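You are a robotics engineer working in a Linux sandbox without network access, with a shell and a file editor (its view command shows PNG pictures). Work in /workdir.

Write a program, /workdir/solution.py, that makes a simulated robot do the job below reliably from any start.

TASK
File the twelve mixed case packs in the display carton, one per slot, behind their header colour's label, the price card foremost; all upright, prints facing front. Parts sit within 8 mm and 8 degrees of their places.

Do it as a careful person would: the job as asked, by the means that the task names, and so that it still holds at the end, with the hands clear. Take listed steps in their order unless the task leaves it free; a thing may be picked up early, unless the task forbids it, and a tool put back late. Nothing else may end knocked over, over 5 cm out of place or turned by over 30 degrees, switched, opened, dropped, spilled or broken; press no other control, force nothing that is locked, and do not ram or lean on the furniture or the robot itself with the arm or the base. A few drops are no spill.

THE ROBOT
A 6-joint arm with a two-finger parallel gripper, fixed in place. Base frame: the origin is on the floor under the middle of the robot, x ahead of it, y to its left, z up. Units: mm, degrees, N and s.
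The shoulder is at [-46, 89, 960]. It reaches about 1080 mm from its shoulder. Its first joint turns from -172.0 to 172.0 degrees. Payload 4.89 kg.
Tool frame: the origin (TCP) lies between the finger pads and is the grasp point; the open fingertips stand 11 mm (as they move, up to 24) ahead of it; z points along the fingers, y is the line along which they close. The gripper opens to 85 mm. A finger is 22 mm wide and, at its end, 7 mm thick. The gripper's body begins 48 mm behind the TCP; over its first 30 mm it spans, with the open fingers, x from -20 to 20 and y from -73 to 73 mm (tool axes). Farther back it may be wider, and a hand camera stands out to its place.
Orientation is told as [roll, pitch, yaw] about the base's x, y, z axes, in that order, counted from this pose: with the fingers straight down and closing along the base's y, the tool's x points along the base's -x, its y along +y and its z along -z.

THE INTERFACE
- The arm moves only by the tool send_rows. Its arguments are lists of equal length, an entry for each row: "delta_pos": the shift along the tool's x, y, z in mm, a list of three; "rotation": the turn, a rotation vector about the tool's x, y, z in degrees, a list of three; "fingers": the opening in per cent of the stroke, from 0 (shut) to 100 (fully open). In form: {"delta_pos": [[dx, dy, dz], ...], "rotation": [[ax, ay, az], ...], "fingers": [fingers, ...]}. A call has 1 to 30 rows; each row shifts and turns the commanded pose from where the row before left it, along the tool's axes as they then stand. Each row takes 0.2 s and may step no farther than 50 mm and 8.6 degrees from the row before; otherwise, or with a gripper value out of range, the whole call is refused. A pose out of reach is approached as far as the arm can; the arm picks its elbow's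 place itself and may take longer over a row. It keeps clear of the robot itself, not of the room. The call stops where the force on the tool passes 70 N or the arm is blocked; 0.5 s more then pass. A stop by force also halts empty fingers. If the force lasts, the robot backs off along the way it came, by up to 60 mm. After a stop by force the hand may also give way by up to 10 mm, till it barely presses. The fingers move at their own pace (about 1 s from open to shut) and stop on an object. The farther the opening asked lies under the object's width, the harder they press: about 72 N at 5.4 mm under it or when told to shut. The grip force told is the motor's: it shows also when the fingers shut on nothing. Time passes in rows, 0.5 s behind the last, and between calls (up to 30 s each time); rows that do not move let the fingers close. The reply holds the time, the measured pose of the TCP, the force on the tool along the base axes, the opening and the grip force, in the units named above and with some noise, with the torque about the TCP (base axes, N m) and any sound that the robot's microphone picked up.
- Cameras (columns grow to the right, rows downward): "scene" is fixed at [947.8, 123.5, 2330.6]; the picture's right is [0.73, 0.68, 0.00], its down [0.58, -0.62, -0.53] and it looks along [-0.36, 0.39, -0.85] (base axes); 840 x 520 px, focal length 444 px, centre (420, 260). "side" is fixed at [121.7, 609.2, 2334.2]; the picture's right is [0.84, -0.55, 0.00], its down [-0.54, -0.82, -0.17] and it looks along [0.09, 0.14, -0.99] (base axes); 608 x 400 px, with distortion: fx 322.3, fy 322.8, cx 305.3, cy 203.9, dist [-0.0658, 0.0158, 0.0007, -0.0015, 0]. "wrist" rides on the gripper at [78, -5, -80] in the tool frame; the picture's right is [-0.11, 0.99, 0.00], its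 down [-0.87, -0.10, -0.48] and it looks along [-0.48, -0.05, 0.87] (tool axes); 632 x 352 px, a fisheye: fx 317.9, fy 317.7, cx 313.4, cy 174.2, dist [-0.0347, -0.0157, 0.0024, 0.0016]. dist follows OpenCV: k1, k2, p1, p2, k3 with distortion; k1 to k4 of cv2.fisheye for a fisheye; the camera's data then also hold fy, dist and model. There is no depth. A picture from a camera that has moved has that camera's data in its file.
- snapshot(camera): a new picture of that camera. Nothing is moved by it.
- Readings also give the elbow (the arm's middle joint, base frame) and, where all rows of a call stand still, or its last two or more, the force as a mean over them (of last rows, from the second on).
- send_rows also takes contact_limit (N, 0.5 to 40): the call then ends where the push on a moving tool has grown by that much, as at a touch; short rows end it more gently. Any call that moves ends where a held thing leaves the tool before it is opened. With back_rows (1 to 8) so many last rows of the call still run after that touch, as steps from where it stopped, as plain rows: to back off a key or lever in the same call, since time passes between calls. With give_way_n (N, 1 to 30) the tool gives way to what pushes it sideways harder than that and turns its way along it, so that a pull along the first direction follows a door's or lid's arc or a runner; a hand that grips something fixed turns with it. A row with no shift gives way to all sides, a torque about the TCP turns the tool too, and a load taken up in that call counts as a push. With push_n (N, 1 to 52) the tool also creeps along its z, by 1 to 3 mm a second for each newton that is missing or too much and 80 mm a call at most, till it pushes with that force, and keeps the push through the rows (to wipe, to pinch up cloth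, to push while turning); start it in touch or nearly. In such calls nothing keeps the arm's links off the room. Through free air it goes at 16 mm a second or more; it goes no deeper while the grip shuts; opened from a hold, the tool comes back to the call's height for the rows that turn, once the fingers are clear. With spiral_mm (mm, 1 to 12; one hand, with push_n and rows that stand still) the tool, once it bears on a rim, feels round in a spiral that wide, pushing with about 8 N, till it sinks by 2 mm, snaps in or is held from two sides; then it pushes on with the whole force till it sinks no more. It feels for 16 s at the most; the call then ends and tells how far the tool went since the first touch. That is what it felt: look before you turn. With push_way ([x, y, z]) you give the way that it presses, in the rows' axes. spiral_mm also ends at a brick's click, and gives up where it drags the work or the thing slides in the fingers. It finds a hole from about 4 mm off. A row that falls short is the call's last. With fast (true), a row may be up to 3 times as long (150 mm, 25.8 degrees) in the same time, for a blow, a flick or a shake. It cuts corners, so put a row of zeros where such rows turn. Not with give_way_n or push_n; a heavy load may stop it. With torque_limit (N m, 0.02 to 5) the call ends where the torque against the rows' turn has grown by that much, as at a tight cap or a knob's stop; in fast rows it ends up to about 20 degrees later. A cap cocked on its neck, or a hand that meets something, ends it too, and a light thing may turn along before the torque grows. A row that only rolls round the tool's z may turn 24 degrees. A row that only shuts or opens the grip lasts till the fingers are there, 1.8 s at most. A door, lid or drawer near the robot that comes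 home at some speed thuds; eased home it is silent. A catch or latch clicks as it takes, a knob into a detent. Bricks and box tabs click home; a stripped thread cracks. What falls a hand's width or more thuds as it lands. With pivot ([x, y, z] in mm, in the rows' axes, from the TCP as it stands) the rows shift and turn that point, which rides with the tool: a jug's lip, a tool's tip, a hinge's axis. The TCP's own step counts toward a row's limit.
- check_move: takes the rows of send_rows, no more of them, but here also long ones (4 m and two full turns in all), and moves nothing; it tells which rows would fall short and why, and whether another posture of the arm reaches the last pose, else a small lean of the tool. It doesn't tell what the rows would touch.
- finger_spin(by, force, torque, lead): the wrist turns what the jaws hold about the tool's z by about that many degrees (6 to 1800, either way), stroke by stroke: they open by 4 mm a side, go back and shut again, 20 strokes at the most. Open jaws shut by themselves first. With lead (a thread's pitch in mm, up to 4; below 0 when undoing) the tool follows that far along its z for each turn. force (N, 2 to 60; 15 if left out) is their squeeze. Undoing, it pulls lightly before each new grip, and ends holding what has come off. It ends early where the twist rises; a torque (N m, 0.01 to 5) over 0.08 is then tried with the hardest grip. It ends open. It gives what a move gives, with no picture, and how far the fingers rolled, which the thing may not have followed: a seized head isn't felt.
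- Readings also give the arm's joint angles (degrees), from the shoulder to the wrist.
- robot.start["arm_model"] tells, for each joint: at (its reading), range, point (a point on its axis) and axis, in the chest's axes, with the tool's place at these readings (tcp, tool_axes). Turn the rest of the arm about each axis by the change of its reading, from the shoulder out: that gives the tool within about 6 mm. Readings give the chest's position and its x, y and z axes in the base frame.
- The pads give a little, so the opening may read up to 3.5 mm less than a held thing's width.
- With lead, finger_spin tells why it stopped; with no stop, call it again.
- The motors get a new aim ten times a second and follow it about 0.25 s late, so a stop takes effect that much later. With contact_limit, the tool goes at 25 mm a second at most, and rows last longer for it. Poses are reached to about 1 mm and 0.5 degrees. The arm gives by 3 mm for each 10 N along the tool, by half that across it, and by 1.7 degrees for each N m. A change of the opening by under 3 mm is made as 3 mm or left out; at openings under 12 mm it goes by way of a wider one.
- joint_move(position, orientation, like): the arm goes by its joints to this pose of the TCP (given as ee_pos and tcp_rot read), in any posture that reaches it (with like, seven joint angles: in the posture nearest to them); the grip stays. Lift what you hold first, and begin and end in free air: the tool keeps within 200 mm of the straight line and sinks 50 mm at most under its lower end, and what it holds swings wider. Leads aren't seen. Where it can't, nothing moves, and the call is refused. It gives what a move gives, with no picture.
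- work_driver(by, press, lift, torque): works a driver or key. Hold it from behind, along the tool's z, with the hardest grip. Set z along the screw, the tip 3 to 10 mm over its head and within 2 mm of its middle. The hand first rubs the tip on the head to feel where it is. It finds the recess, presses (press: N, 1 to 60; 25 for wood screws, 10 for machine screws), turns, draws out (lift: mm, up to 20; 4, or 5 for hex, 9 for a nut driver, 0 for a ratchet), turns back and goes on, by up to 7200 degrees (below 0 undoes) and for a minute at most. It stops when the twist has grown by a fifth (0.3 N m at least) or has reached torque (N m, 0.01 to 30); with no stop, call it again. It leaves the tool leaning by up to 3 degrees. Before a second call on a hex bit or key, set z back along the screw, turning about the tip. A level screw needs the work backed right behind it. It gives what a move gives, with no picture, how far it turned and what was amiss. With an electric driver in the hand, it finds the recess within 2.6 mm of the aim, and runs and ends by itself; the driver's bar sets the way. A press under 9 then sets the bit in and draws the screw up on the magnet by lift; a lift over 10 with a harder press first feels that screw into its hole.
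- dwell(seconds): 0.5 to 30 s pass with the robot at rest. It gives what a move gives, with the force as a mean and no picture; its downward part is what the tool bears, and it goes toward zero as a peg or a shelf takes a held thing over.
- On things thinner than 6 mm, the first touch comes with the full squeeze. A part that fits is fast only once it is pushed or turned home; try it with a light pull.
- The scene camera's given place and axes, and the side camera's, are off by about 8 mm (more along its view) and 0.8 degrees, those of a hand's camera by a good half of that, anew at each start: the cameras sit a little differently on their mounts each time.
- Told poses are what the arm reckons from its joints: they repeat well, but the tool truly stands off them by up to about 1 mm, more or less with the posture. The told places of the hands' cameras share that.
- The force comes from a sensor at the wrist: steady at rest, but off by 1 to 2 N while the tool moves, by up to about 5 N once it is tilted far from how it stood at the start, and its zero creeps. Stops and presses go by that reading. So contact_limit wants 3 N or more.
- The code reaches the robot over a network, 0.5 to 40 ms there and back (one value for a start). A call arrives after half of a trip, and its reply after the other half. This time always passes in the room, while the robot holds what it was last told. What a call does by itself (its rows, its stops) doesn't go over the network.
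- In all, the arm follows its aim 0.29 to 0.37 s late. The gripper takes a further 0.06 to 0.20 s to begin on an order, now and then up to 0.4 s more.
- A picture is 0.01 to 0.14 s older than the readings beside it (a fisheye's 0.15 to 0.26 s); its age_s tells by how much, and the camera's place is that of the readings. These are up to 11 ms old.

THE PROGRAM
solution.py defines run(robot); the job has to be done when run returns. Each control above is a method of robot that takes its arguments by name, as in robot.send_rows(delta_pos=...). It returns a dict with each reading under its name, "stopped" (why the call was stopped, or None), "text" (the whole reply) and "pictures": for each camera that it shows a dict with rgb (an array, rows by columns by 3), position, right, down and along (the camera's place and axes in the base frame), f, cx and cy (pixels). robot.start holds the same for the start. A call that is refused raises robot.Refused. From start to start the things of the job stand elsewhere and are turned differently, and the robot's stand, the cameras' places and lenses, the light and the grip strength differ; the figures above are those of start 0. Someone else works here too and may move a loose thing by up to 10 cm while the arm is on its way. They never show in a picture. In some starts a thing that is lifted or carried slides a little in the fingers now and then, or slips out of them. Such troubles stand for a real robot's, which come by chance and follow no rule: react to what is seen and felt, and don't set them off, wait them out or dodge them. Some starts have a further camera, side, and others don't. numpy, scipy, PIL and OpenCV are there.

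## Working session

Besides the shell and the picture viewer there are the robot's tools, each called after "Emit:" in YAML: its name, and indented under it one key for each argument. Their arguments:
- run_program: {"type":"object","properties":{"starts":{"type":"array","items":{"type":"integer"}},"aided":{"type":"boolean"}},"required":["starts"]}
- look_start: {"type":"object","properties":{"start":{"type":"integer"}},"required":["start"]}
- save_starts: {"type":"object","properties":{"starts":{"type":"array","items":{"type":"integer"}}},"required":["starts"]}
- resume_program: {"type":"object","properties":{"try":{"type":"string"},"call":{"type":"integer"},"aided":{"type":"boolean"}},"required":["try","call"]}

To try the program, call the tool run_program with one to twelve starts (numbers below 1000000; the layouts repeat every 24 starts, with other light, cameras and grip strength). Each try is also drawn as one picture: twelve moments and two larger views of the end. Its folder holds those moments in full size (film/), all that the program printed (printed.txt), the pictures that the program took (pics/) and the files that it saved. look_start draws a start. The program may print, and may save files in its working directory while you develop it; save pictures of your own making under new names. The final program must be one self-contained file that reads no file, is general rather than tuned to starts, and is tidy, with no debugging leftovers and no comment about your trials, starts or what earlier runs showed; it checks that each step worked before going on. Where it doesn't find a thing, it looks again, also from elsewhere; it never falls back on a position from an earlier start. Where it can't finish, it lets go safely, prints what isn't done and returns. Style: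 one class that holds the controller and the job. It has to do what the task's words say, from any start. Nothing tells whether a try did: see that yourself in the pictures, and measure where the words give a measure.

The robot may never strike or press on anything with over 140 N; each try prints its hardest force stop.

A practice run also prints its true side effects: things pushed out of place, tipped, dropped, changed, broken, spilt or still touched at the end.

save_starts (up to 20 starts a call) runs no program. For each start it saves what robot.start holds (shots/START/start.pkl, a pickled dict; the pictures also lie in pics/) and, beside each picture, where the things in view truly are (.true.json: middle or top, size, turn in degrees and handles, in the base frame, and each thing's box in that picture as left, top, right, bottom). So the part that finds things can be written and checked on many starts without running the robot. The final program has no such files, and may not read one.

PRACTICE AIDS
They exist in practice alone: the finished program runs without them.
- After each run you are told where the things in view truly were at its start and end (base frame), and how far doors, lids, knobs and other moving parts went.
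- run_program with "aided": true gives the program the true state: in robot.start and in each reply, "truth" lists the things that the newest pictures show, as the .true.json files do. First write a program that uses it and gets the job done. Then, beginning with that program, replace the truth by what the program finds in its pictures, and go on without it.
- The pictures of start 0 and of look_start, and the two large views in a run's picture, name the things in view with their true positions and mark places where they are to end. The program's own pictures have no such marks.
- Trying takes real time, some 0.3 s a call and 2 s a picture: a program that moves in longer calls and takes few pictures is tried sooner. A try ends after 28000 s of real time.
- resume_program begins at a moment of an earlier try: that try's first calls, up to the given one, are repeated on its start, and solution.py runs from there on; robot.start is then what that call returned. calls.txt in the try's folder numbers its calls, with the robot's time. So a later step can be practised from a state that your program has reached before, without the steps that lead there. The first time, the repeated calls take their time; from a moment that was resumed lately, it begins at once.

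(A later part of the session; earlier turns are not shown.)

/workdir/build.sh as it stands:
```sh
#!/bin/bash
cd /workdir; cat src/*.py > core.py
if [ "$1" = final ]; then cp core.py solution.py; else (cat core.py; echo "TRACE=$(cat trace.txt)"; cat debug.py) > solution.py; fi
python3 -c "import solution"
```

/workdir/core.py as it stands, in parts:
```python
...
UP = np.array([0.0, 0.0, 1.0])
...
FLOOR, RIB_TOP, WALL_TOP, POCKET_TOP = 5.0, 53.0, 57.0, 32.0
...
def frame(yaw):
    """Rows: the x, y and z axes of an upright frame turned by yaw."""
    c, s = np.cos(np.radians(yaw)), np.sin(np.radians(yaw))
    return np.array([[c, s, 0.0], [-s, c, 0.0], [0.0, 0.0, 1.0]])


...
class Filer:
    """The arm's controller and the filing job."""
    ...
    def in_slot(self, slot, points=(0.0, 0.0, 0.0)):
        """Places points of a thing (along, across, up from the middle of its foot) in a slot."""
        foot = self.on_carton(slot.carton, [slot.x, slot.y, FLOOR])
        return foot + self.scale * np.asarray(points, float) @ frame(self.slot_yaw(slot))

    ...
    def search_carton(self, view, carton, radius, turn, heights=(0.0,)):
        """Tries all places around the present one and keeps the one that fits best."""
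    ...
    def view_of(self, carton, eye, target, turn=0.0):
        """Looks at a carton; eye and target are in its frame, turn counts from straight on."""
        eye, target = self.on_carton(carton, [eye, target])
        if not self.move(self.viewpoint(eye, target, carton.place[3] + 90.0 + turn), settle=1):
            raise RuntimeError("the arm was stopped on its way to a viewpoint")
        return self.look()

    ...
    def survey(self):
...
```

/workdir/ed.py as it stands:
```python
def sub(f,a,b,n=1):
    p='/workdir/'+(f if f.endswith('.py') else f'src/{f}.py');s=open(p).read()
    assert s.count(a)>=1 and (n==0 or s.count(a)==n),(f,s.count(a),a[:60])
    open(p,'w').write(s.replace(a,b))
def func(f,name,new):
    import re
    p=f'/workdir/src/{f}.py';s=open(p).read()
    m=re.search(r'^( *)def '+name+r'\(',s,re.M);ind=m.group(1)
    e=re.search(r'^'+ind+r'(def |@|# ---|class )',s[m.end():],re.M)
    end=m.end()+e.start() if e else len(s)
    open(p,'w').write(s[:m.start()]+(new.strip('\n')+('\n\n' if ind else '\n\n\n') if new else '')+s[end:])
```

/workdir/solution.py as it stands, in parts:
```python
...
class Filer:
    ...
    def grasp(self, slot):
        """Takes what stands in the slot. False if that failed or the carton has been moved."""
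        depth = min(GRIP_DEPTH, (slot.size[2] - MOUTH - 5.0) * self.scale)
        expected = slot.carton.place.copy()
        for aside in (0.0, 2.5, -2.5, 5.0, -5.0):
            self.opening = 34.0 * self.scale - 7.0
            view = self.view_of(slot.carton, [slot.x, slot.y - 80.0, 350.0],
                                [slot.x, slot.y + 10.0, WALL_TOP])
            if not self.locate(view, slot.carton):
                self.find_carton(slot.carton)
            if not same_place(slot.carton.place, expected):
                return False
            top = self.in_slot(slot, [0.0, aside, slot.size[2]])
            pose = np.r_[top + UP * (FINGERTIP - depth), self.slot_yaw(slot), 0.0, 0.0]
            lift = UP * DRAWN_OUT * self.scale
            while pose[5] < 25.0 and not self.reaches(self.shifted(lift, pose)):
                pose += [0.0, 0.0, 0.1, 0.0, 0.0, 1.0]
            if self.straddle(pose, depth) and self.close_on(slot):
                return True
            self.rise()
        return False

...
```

```bash
cd /workdir && sed -n 333,615p solution.py
```

```text
        carton.card.kind = "card"
        return carton

    def on_carton(self, carton, points):
        return carton.place[:3] + self.scale * np.asarray(points, float) @ frame(carton.place[3])

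    @staticmethod
    def slot_yaw(slot):
        return slot.carton.place[3] + slot.turn

    def in_slot(self, slot, points=(0.0, 0.0, 0.0)):
        """Places points of a thing (along, across, up from the middle of its foot) in a slot."""
        foot = self.on_carton(slot.carton, [slot.x, slot.y, FLOOR])
        return foot + self.scale * np.asarray(points, float) @ frame(self.slot_yaw(slot))

    def slots(self):
        return [slot for carton in [self.display, *self.deliveries] for slot in carton.slots]

    def visible(self, view, points, ignore=None):
        """Which points are in the picture and hidden neither by goods nor by the fingers."""
        boxes = [(self.in_slot(slot, UP * slot.size[2] / 2), frame(self.slot_yaw(slot)),
                  self.scale * slot.size / 2 + [0.0, 0.015 * slot.size[2], 0.0])
                 for slot in self.slots() if slot.full and slot is not ignore]
        boxes += view.hand
        eye = self.camera(view)[0]
        seen = self.in_picture(view, self.project(view, points))
        for middle, axes, half in boxes:
            start, way = (points - middle) @ axes.T, (eye - points) @ axes.T + 1e-9
            near, far = (-half - start) / way, (half - start) / way
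            enter, leave = np.minimum(near, far).max(1), np.maximum(near, far).min(1)
            seen &= np.maximum(enter, 0.0) >= np.minimum(leave, 1.0)
        return seen

    def visible_edges(self, view, carton):
        points, inward, _ = carton.edges
        places = self.on_carton(carton, points)
        outside = ((places - self.camera(view)[0]) @ frame(carton.place[3]).T * inward).sum(1)
        return self.visible(view, places) & ((points[:, 2] > 0.0) | (outside > 30.0))

    def hand_boxes(self):
        """The fingers and what they hold, each as (middle, axes, half size)."""
        axes, gap = tool_axes(self.pose).T, self.reading["grip_width"] / 2
        tip = FINGERTIP - 12.5 * (2 * gap / STROKE) ** 2
        boxes = [(self.pose[:3] + np.array([0.0, side * (gap + half[1]), tip - back]) @ axes, axes,
                  np.array(half)) for side in (-1, 1)
                 for back, half in ((19.0, [12.0, 6.0, 20.0]), (65.0, [20.0, 20.0, 33.0]))]
        if self.held is not None:
            half = self.scale * self.held.size / 2
            own = self.held.axes @ axes
            boxes.append((self.pose[:3] + self.held.foot @ axes + half[2] * own[2], own, half))
        return boxes

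    def match_edges(self, view, carton, width):
        """Finds the carton's edges within width pixels of where its place puts them."""
        seen = self.visible_edges(view, carton)
        if seen.sum() < 20:
            return None
        points, inward, thin = (part[seen] for part in carton.edges)
        pixels, ahead, inside = (self.project(view, self.on_carton(carton, points + shift))
                                 for shift in (0.0, np.cross(UP, inward), inward))
        along = (ahead - pixels) / np.linalg.norm(ahead - pixels, axis=1, keepdims=True)
        normal = along[:, ::-1] * [-1.0, 1.0]
        normal *= np.sign((normal * (inside - pixels)).sum(1, keepdims=True))
        offsets = np.arange(-width - 1.0, width + 1.01, 0.25)
        line = pixels[:, None] + offsets[:, None] * normal[:, None]
        profile = sum(self.sample(view.rgb, line + k * along[:, None], cv2.INTER_CUBIC)
                      for k in (-1.0, 0.0, 1.0)) / 3.0
        light = profile @ [0.35, 0.6, 0.05]
        slope = light[:, 4:] - light[:, :-4]
        before, peak, after = slope[:, :-2], slope[:, 1:-1], slope[:, 2:]
        merit = peak * (peak > before) * (peak >= after) * self.is_cardboard(profile[:, 6:])
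        merit *= np.exp(-0.5 * (offsets[3:-3] / width) ** 2)
        best = np.arange(len(points)), merit.argmax(1)
        bend = np.minimum((before - 2 * peak + after)[best], -1e-6)
        shift = offsets[3:-3][best[1]] + 0.125 * (before - after)[best] / bend
        found = merit[best] > 6.0
        return SimpleNamespace(view=view, carton=carton, points=points[found], normal=normal[found],
                               pixels=(pixels + shift[:, None] * normal)[found],
                               thin=thin[found], found=found, crosswise=inward[:, 0] != 0)

    def misfit(self, match):
        """In pixels, less the bloom by which blur widens a bright strip."""
        pixels = self.project(match.view, self.on_carton(match.carton, match.points))
        return ((pixels - match.pixels) * match.normal).sum(1) - self.bloom[match.thin]

    def fit_carton(self, view, carton, free=(0, 1, 3)):
        """Pulls the carton's place onto the picture. Returns the share of edges that agree."""
        free = list(free)
        for width in (4.0, 2.5, 1.5):
            match = self.match_edges(view, carton, width)
            if match is None:
                return 0.0
            start = carton.place[free]

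            def residuals(change):
                carton.place[free] = start + change
                return np.r_[self.misfit(match), 0.05 * change]

            residuals(least_squares(residuals, np.zeros(len(free)), loss="cauchy",
                                    f_scale=width / 4.0, max_nfev=15).x)
        agree = np.zeros(len(match.found))
        agree[match.found] = np.abs(self.misfit(match)) < 0.7
        shares = [agree[kind].sum() / (kind.sum() + 4.0)
                  for kind in (match.crosswise, ~match.crosswise)]
        return float(np.sqrt(shares[0] * shares[1]))

    def search_carton(self, view, carton, radius, turn, heights=(0.0,)):
        """Tries all places around the present one and keeps the one that fits best."""
        cell, origin = 2.5, carton.place.copy()
        points, inward, _ = carton.edges
        seen = self.visible_edges(view, carton)
        chosen = np.flatnonzero(seen if seen.sum() > 60 and len(heights) == 1 else seen | True)
        chosen = chosen[::1 + len(chosen) // 200]
        points, inward = points[chosen], inward[chosen]
        across = np.abs(inward).argmax(1)
        weights = 1.0 / (np.bincount(across, minlength=2)[across] + 20.0)
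        levels = np.where(points[:, 2] > POCKET_TOP, (RIB_TOP + WALL_TOP) / 2, points[:, 2])
        cells = np.round(points[:, :2] / cell).astype(int)
        border, half = np.abs(cells).max(0) + 1, int(radius / cell)
        xs, ys = (cell * np.arange(-half - b, half + b + 1) for b in border)
        bright = np.sqrt(view.rgb[..., 0]) * self.is_cardboard(view.rgb)
        guesses = []
        for height in heights:
            for yaw in np.arange(-turn, turn + 1.0, 2.5):
                carton.place = origin + [0.0, 0.0, height, yaw]
                slopes = {}
                for level in set(levels):
                    plane = lattice(xs, ys, level).reshape(len(xs), len(ys), 3)
                    top = self.sample(bright, self.project(view, self.on_carton(carton, plane)))
                    slopes[level] = np.tanh(np.gradient(cv2.GaussianBlur(top, (0, 0), 0.7)))
                score = np.zeros((2 * half + 1,) * 2, np.float32)
                for (i, j), level, axis, weight in zip(cells + border, levels, across,
                                                       weights * inward.sum(1)):
                    score += float(weight) * slopes[level][axis, i:i + len(score), j:j + len(score)]
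                for _ in range(3):
                    i, j = np.unravel_index(score.argmax(), score.shape)
                    middle = self.on_carton(carton, [cell * (i - half), cell * (j - half), 0.0])
                    guesses.append((score[i, j], np.r_[middle, carton.place[3]]))
                    score[max(i - 2, 0):i + 3, max(j - 2, 0):j + 3] = -np.inf
        guesses.sort(key=lambda guess: -guess[0])
        fits = []
        for carton.place in [origin.copy()] + [place for _, place in guesses[:10]]:
            quality = self.fit_carton(view, carton, (0, 1, 3) if len(heights) == 1 else range(4))
            fits.append((quality + 0.1 * same_place(carton.place, origin), quality, carton.place))
        _, quality, place = max(fits, key=lambda fit: fit[0])
        carton.place = place if quality >= GOOD_FIT else origin
        return quality

    def locate(self, view, carton, least=GOOD_FIT):
        """Updates the carton's place from a picture. True if it is seen where it was expected."""
        before = carton.place.copy()
        if self.search_carton(view, carton, 160.0, 40.0) < least:
            carton.place = before
            return False
        return same_place(carton.place, before)

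    # ---------------------------------------------------------------- survey

    def likely_bearing(self):
        """Where within reach the fixed cameras see all header colours; else where the hand is."""
        bearings = np.arange(-180.0, 180.0)
        rays = np.array([frame(bearing)[0] for bearing in bearings])
        ring = rays[:, None] * np.arange(450.0, 980.0, 4.0)[:, None] + UP * self.arm.root[2]
        votes = 1e-6 * (np.abs(wrap(bearings - self.bearing())) <= 0.5)
        for name, picture in self.robot.start["pictures"].items():
            if name != "wrist":
                view = self.develop(picture)
                blur = 40.0 * view.focal[0] / np.linalg.norm(view.position - self.arm.root)
                mix = np.min([cv2.GaussianBlur(np.float32(self.has_colour(view.rgb, colour)),
                                               (0, 0), blur) for colour in HUES], axis=0)
                votes += self.sample(mix, self.project(view, ring)).sum(1)
        window = np.exp(-0.5 * (wrap(bearings[:, None] - bearings) / 40.0) ** 2)
        return bearings[(np.sqrt(votes) @ window).argmax()]

    def find_display(self, bearing, radius):
        """Looks down from high above in that direction. True if the display is seen there."""
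        height = max(self.pose[2], self.arm.root[2] + 200.0)
        self.move(self.shifted(UP * (height - self.pose[2])), settle=0)
        start = self.bearing()
        arc = [np.r_[radius * frame(b)[0] + UP * height, b, 0.0, 24.0 - self.squint]
               for b in np.linspace(start, bearing, 2 + int(abs(bearing - start) / 30.0))[1:]]
        self.move(*arc)
        place = np.r_[(radius + 160.0) * frame(bearing)[0] + UP * (height - 410.0), bearing - 90.0]
        self.display = self.new_carton("display carton", display_edges(), place,
                                       [(x, y, 0.0) for y in ROWS for x in COLUMNS], CARD_ROW)
        heights = np.arange(-75.0, 76.0, 25.0)
        return self.search_carton(self.look(), self.display, 280.0, 45.0, heights) >= GOOD_FIT

    def view_of(self, carton, eye, target, turn=0.0):
        """Looks at a carton; eye and target are in its frame, turn counts from straight on."""
        eye, target = self.on_carton(carton, [eye, target])
        if not self.move(self.viewpoint(eye, target, carton.place[3] + 90.0 + turn), settle=1):
            raise RuntimeError("the arm was stopped on its way to a viewpoint")
        return self.look()

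    def calibrate(self):
        """Finds the camera's mounting error, the counter's height and the scale of the goods."""
        display, views, matches = self.display, [], []
        for eye, turn in (([0, -40, 340], 0), ([-130, -30, 350], -90), ([-170, -190, 320], -40),
                          ([130, -30, 350], 90), ([170, -190, 320], 40), ([0, -290, 310], 0)):
            view = self.view_of(display, eye, [0.0, 10.0, WALL_TOP], turn)
            if self.search_carton(view, display, 160.0, 5.0, (-20.0, 0.0, 20.0)) >= GOOD_FIT:
                views.append(view)
                matches.append(self.match_edges(view, display, 1.5))
        if len(views) < 5:
            return None
        for width in (2.0, 1.5, 1.5):
            start = np.r_[self.mount_error, display.place, 100.0 * self.scale, self.bloom]

            def residuals(change):
                values = start + change
                self.mount_error, display.place = values[:6], values[6:10]
                self.scale, self.bloom = values[10] / 100.0, values[11:]
                prior = self.mount_error / [5.0, 5.0, 10.0, 0.5, 0.5, 0.5]
                return np.concatenate([prior] + [self.misfit(match) for match in matches])

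            residuals(least_squares(residuals, 0.0 * start, loss="soft_l1", f_scale=0.3).x)
            worst = max(np.median(np.abs(self.misfit(match))) for match in matches)
            if worst > 0.8:
                return None
            matches = [self.match_edges(view, display, width) for view in views]
        return views

    def colour_shares(self, views, points, ignore=None):
        """For each header colour, the share of the visible points that show it."""
        rgb = np.concatenate([self.sample(view.rgb, self.project(view, points))
                              [self.visible(view, points, ignore)] for view in views])
        return {c: self.has_colour(rgb, c).mean() if len(rgb) else 0.0 for c in HUES}

    def read_labels(self, views):
        """Gives each column the colour of the label on the display's front."""
        for x in COLUMNS:
            label = lattice(x + np.arange(-40.0, 41.0, 4.0), -80.0, np.arange(12.0, 46.0, 3.0))
            shares = self.colour_shares(views[-1:], self.on_carton(self.display, label))
            for slot in self.display.packs:
                if slot.x == x:
                    slot.kind = max(shares, key=shares.get)
        return {slot.kind for slot in self.display.packs} == set(HUES)

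    def find_carton(self, carton):
        """Looks for a carton from above, till two pictures agree on its place."""
        for x, y, z in 2 * ((-95, -70, 370), (95, -70, 370), (-130, -150, 400), (130, -150, 400)):
            if self.locate(self.view_of(carton, [x, y, z], [x, 0.0, WALL_TOP]), carton):
                return
        raise RuntimeError(f"the {carton.name} was not found")

    def survey(self):
        for ahead, (swing, radius) in product((self.likely_bearing(), self.bearing()), OVERVIEWS):
            self.mount_error, self.scale = np.zeros(6), 1.0
            if self.find_display(np.clip(ahead + swing, -150.0, 150.0), radius):
                views = self.calibrate()
                if views and self.read_labels(views):
                    break
        else:
            raise RuntimeError("the display carton was not found")
        for side in (-1.0, 1.0):
            place = np.r_[self.on_carton(self.display, [310.0 * side, 0, 0]), self.display.place[3]]
            slots = [(side * x, DELIVERY_ROW, 90.0) for x in DELIVERY_SLOTS]
            carton = self.new_carton("delivery carton", delivery_edges(), place, slots, POCKET_ROW)
            for slot in carton.slots:
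                slot.full = True
            self.deliveries.append(carton)
            self.find_carton(carton)
            carton.card.full = self.inspect(carton.card) is not None

    # ---------------------------------------------------------------- reading the goods

    def header_colour(self, views, slot):
        header = lattice(np.arange(-42.0, 43.0, 3.0), 0.0, np.arange(*HEADER, 2.0))
        shares = self.colour_shares(views, self.in_slot(slot, header), slot)
        colour = max(shares, key=shares.get)
        return colour if shares[colour] > 0.4 else None

    def face_colours(self, view, slot, half_width, low, high):
        face = self.in_slot(slot, lattice(np.arange(-half_width, half_width, 2.0), 0.0,
                                          np.arange(low, high, 2.0)))
        seen = self.visible(view, face, slot)
        return self.sample(view.rgb, self.project(view, face))[seen if seen.any() else ~seen]

    def read_pack(self, slot, attempt):
        """Looks at a pack's free side: the print is coloured, the back is grey."""
        distance = (175.0, 210.0, 150.0)[attempt]
        if slot.carton is self.display:
```

```bash
cd /workdir && cat probe.py; cat judge.py; diff good_v4.py solution.py; tail -3 tmp/ends04*.txt | head -30
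```

```text
def run(robot):
    f=Filer(robot); f.survey(); C=f.deliveries[1]
    T=robot.snapshot(camera='scene')['truth']+robot.snapshot(camera='wrist')['truth']
    P=np.array([min((t['centre'] for t in T),key=lambda c:np.linalg.norm(c-f.in_slot(s,UP*117))) for s in C.packs])
    ey=lambda:np.mean([(f.in_slot(s)-p)@frame(C.place[3])[1] for s,p in zip(C.packs[:3],P)])
    base=C.place.copy(); print(f'survey {ey():.1f}')
    for op,dy in((34*f.scale-7,-80),(85.,-80),(85.,-40)):
        out=[]
        for s in C.packs[:3]:
            f.opening=op; C.place=base.copy()
            v=f.view_of(C,[s.x,s.y+dy,350.],[s.x,s.y+10.,WALL_TOP]); q=f.search_carton(v,C,160.,40.)
            out.append(f'q{q:.2f} y{ey():.1f}')
        print(round(op),dy,out)
import sys,numpy as np
from core import frame,COLUMNS,ROWS,CARD_ROW
# line: start | 12 packs x y (order y t p p y t p y t y t p) | card x y | display x y yaw
COL=dict(y=0,p=1,t=2); ORD='ytppytpytytp'
for l in open(sys.argv[1]):
    if not l.strip(): continue
    s,P,C,D=[np.array(a.split(),float) for a in l.split('|')]
    P=P.reshape(12,2); R=frame(D[2])[:2,:2]; Q=(P-D[:2])@R.T; N=np.zeros((12,2))
    for c in 'ypt':
        idx=[i for i in range(12) if ORD[i]==c]; idx.sort(key=lambda i:-Q[i,1])
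        for i,r in zip(idx,ROWS): N[i]=COLUMNS[COL[c]],r
    k=(Q[:,0]@N[:,0])/(N[:,0]@N[:,0]); e=np.linalg.norm(Q-k*N,axis=1)
    print(int(s[0]),f'scale {k:.3f} worst pack {e.max():.1f} mm, card {np.linalg.norm((C-D[:2])@R.T-[0,k*CARD_ROW]):.1f} mm')
656a657
>         expected = slot.carton.place.copy()
662a664
>             if not same_place(slot.carton.place, expected):tail: option used in invalid context -- 3
```

```bash
cd /workdir && cat > probe.py <<'EOF'

def run(robot):
    f=Filer(robot); f.survey(); C=[c for c in f.deliveries if c.card.full][0]
    T=robot.snapshot(camera='scene')['truth']+robot.snapshot(camera='wrist')['truth']
    P=np.array([min((t['centre'] for t in T),key=lambda c:np.linalg.norm(c-f.in_slot(s,UP*117))) for s in C.packs])
    ey=lambda:np.mean([(f.in_slot(s)-p)@frame(C.place[3])[1] for s,p in zip(C.packs[:3],P)])
    base=C.place.copy(); print(f'survey {ey():.1f}')
    for dy in(-80,-110,-140):
        out=[]
        for s in C.packs[:3]:
            f.opening=34*f.scale-7; C.place=base.copy()
            v=f.view_of(C,[s.x,s.y+dy,350.],[s.x,s.y+10.,WALL_TOP]); q=f.search_carton(v,C,160.,40.)
            out.append(f'q{q:.2f} y{ey():.1f}')
        print(dy,out)
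EOF
cat core.py probe.py > solution.py
```

```text
(no output)
```

Emit:
run_program:
  starts: [840001,700008,700294,840287]
  aided: true

```text
start 840001: the program ran to its end; ended at 105 s after 87 calls; force stops 0; side effects: none; picture: runs/050_start840001/film.png
truly, at the start (base frame, mm): yellow-topped case pack middle [273.0, 850.0, 863.0], turned 49.0 degrees; teal-topped case pack middle [248.0, 872.0, 863.0], turned 49.0 degrees; pink-topped case pack middle [222.0, 894.0, 863.0], turned 49.0 degrees; pink-topped case pack middle [762.0, 390.0, 863.0], turned -137.0 degrees; yellow-topped case pack middle [785.0, 366.0, 863.0], turned -137.0 degrees; teal-topped case pack middle [349.0, 786.0, 863.0], turned 49.0 degrees; pink-topped case pack middle [693.0, 463.0, 863.0], turned -137.0 degrees; yellow-topped case pack middle [715.0, 439.0, 863.0], turned -137.0 degrees; teal-topped case pack middle [297.0, 829.0, 863.0], turned 49.0 degrees; yellow-topped case pack middle [322.0, 808.0, 863.0], turned 49.0 degrees; teal-topped case pack middle [738.0, 415.0, 863.0], turned -137.0 degrees; pink-topped case pack middle [807.0, 343.0, 863.0], turned -137.0 degrees; price card middle [688.0, 349.0, 793.0], turned -47.0 degrees; display carton middle [494.0, 607.0, 772.0], turned -35.0 degrees
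truly, at the end (base frame, mm): yellow-topped case pack middle [273.0, 850.0, 863.0], turned 49.0 degrees; teal-topped case pack middle [248.0, 872.0, 863.0], turned 49.0 degrees; pink-topped case pack middle [222.0, 894.0, 863.0], turned 49.0 degrees; pink-topped case pack middle [762.0, 390.0, 863.0], turned -137.0 degrees; yellow-topped case pack middle [785.0, 366.0, 863.0], turned -137.0 degrees; teal-topped case pack middle [349.0, 786.0, 863.0], turned 49.0 degrees; pink-topped case pack middle [693.0, 463.0, 863.0], turned -137.0 degrees; yellow-topped case pack middle [715.0, 439.0, 863.0], turned -137.0 degrees; teal-topped case pack middle [297.0, 829.0, 863.0], turned 49.0 degrees; yellow-topped case pack middle [322.0, 808.0, 863.0], turned 49.0 degrees; teal-topped case pack middle [738.0, 415.0, 863.0], turned -137.0 degrees; pink-topped case pack middle [807.0, 343.0, 863.0], turned -137.0 degrees; price card middle [688.0, 349.0, 793.0], turned -47.0 degrees; delivery carton middle [735.0, 393.0, 772.0], turned -47.0 degrees; display carton middle [494.0, 607.0, 772.0], turned -35.0 degrees; screen glass middle [868.0, 626.0, 754.0], turned -62.0 degrees
survey -1.2
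-80 ['q0.65 y-8.1', 'q0.43 y-1.2', 'q0.45 y-1.2']
-110 ['q0.67 y-1.2', 'q0.61 y-0.7', 'q0.57 y-0.8']
-140 ['q0.73 y-0.7', 'q0.70 y-0.6', 'q0.66 y-0.8']

start 700008: the program ran to its end; ended at 105 s after 89 calls; force stops 0; side effects: none; picture: runs/050_start700008/film.png
truly, at the start (base frame, mm): yellow-topped case pack middle [170.0, 790.0, 874.0], turned 63.0 degrees; teal-topped case pack middle [205.0, 772.0, 874.0], turned 63.0 degrees; pink-topped case pack middle [231.0, 759.0, 874.0], turned 63.0 degrees; pink-topped case pack middle [266.0, 742.0, 874.0], turned 63.0 degrees; yellow-topped case pack middle [321.0, 714.0, 874.0], turned 63.0 degrees; teal-topped case pack middle [296.0, 726.0, 874.0], turned 63.0 degrees; pink-topped case pack middle [715.0, 286.0, 874.0], turned -125.0 degrees; yellow-topped case pack middle [771.0, 247.0, 874.0], turned -125.0 degrees; teal-topped case pack middle [660.0, 325.0, 874.0], turned -125.0 degrees; yellow-topped case pack middle [632.0, 344.0, 874.0], turned -125.0 degrees; teal-topped case pack middle [744.0, 266.0, 874.0], turned -125.0 degrees; pink-topped case pack middle [688.0, 305.0, 874.0], turned -125.0 degrees; price card middle [651.0, 229.0, 802.0], turned -35.0 degrees; display carton middle [468.0, 514.0, 780.0], turned -36.0 degrees
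truly, at the end (base frame, mm): yellow-topped case pack middle [170.0, 790.0, 874.0], turned 63.0 degrees; teal-topped case pack middle [205.0, 772.0, 874.0], turned 63.0 degrees; pink-topped case pack middle [231.0, 759.0, 874.0], turned 63.0 degrees; pink-topped case pack middle [266.0, 742.0, 874.0], turned 63.0 degrees; yellow-topped case pack middle [321.0, 714.0, 874.0], turned 63.0 degrees; teal-topped case pack middle [296.0, 726.0, 874.0], turned 63.0 degrees; pink-topped case pack middle [715.0, 286.0, 874.0], turned -125.0 degrees; yellow-topped case pack middle [771.0, 247.0, 874.0], turned -125.0 degrees; teal-topped case pack middle [660.0, 325.0, 874.0], turned -125.0 degrees; yellow-topped case pack middle [632.0, 344.0, 874.0], turned -125.0 degrees; teal-topped case pack middle [744.0, 266.0, 874.0], turned -125.0 degrees; pink-topped case pack middle [688.0, 305.0, 874.0], turned -125.0 degrees; price card middle [651.0, 229.0, 802.0], turned -35.0 degrees; delivery carton middle [689.0, 283.0, 780.0], turned -35.0 degrees; screen glass middle [823.0, 420.0, 762.0], turned -83.0 degrees; customer phone middle [823.0, 420.0, 757.0], turned -83.0 degrees
survey -0.2
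-80 ['q0.75 y0.1', 'q0.59 y0.4', 'q0.64 y0.3']
-110 ['q0.72 y0.2', 'q0.66 y0.1', 'q0.62 y0.2']
-140 ['q0.86 y-0.0', 'q0.81 y0.1', 'q0.74 y-0.0']

start 700294: the program ran to its end; ended at 96 s after 84 calls; force stops 0; side effects: none; picture: runs/050_start700294/film.png
truly, at the start (base frame, mm): yellow-topped case pack middle [677.0, 348.0, 871.0], turned -116.0 degrees; teal-topped case pack middle [647.0, 363.0, 871.0], turned -116.0 degrees; pink-topped case pack middle [737.0, 320.0, 871.0], turned -116.0 degrees; pink-topped case pack middle [767.0, 305.0, 871.0], turned -116.0 degrees; yellow-topped case pack middle [337.0, 685.0, 871.0], turned 36.0 degrees; teal-topped case pack middle [317.0, 711.0, 871.0], turned 36.0 degrees; pink-topped case pack middle [239.0, 818.0, 871.0], turned 36.0 degrees; yellow-topped case pack middle [708.0, 334.0, 871.0], turned -116.0 degrees; teal-topped case pack middle [797.0, 290.0, 871.0], turned -116.0 degrees; yellow-topped case pack middle [278.0, 764.0, 871.0], turned 36.0 degrees; teal-topped case pack middle [298.0, 738.0, 871.0], turned 36.0 degrees; pink-topped case pack middle [259.0, 791.0, 871.0], turned 36.0 degrees; price card middle [690.0, 251.0, 801.0], turned -26.0 degrees
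truly, at the end (base frame, mm): yellow-topped case pack middle [677.0, 348.0, 871.0], turned -116.0 degrees; teal-topped case pack middle [647.0, 363.0, 871.0], turned -116.0 degrees; pink-topped case pack middle [737.0, 320.0, 871.0], turned -116.0 degrees; pink-topped case pack middle [767.0, 305.0, 871.0], turned -116.0 degrees; yellow-topped case pack middle [337.0, 685.0, 871.0], turned 36.0 degrees; teal-topped case pack middle [317.0, 711.0, 871.0], turned 36.0 degrees; pink-topped case pack middle [239.0, 818.0, 871.0], turned 36.0 degrees; yellow-topped case pack middle [708.0, 334.0, 871.0], turned -116.0 degrees; teal-topped case pack middle [797.0, 290.0, 871.0], turned -116.0 degrees; yellow-topped case pack middle [278.0, 764.0, 871.0], turned 36.0 degrees; teal-topped case pack middle [298.0, 738.0, 871.0], turned 36.0 degrees; pink-topped case pack middle [259.0, 791.0, 871.0], turned 36.0 degrees; price card middle [690.0, 251.0, 801.0], turned -26.0 degrees; delivery carton middle [718.0, 309.0, 780.0], turned -26.0 degrees; sponge middle [965.0, 378.0, 768.0]; display carton middle [489.0, 539.0, 780.0], turned -47.0 degrees
survey -0.3
-80 ['q0.60 y-0.3', 'q0.63 y-0.2', 'q0.61 y-0.1']
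-110 ['q0.67 y-0.7', 'q0.64 y-0.8', 'q0.61 y-0.5']
-140 ['q0.77 y-0.7', 'q0.78 y-0.9', 'q0.74 y-0.6']

start 840287: the program ran to its end; ended at 106 s after 87 calls; force stops 0; side effects: none; picture: runs/050_start840287/film.png
truly, at the start (base frame, mm): yellow-topped case pack middle [392.0, 774.0, 860.0], turned 57.0 degrees; teal-topped case pack middle [359.0, 795.0, 860.0], turned 57.0 degrees; pink-topped case pack middle [420.0, 756.0, 860.0], turned 57.0 degrees; pink-topped case pack middle [853.0, 369.0, 860.0], turned -151.0 degrees; yellow-topped case pack middle [475.0, 720.0, 860.0], turned 57.0 degrees; teal-topped case pack middle [503.0, 703.0, 860.0], turned 57.0 degrees; pink-topped case pack middle [901.0, 282.0, 860.0], turned -151.0 degrees; yellow-topped case pack middle [917.0, 252.0, 860.0], turned -151.0 degrees; teal-topped case pack middle [885.0, 311.0, 860.0], turned -151.0 degrees; yellow-topped case pack middle [448.0, 738.0, 860.0], turned 57.0 degrees; teal-topped case pack middle [869.0, 339.0, 860.0], turned -151.0 degrees; pink-topped case pack middle [933.0, 224.0, 860.0], turned -151.0 degrees; price card middle [823.0, 254.0, 790.0], turned -61.0 degrees; display carton middle [646.0, 492.0, 769.0], turned -42.0 degrees
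truly, at the end (base frame, mm): yellow-topped case pack middle [392.0, 774.0, 860.0], turned 57.0 degrees; teal-topped case pack middle [359.0, 795.0, 860.0], turned 57.0 degrees; pink-topped case pack middle [420.0, 756.0, 860.0], turned 57.0 degrees; pink-topped case pack middle [853.0, 369.0, 860.0], turned -151.0 degrees; yellow-topped case pack middle [475.0, 720.0, 860.0], turned 57.0 degrees; teal-topped case pack middle [503.0, 703.0, 860.0], turned 57.0 degrees; pink-topped case pack middle [901.0, 282.0, 860.0], turned -151.0 degrees; yellow-topped case pack middle [917.0, 252.0, 860.0], turned -151.0 degrees; teal-topped case pack middle [885.0, 311.0, 860.0], turned -151.0 degrees; yellow-topped case pack middle [448.0, 738.0, 860.0], turned 57.0 degrees; teal-topped case pack middle [869.0, 339.0, 860.0], turned -151.0 degrees; pink-topped case pack middle [933.0, 224.0, 860.0], turned -151.0 degrees; price card middle [823.0, 254.0, 790.0], turned -61.0 degrees; delivery carton middle [879.0, 285.0, 769.0], turned -61.0 degrees; screen glass middle [1040.0, 438.0, 751.0], turned -92.0 degrees; customer phone middle [1040.0, 438.0, 746.0], turned -92.0 degrees
survey 0.5
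-80 ['q0.70 y0.5', 'q0.67 y0.3', 'q0.64 y0.4']
-110 ['q0.71 y0.4', 'q0.66 y0.6', 'q0.60 y0.5']
-140 ['q0.82 y0.6', 'q0.77 y0.3', 'q0.74 y0.2']
```

```bash
cd /workdir && python3 - <<'EOF'
from ed import *
sub('f_job','[slot.x, slot.y - 80.0, 350.0]','[slot.x, slot.y - 140.0, 350.0]')
EOF
./build.sh final; diff good_v4.py solution.py; grep -n truth solution.py; grep -c "^def run" solution.py; awk 'length>100' solution.py; python3 -c "print([900001+26*k for k in range(12)],[(900001+26*k)%24 for k in range(12)])"; ls runs | grep -c start9000
```

```text
656a657
>         expected = slot.carton.place.copy()
659c660
<             view = self.view_of(slot.carton, [slot.x, slot.y - 80.0, 350.0],
---
>             view = self.view_of(slot.carton, [slot.x, slot.y - 140.0, 350.0],
662a664
>             if not same_place(slot.carton.place, expected):
1
[900001, 900027, 900053, 900079, 900105, 900131, 900157, 900183, 900209, 900235, 900261, 900287] [1, 3, 5, 7, 9, 11, 13, 15, 17, 19, 21, 23]
0
```

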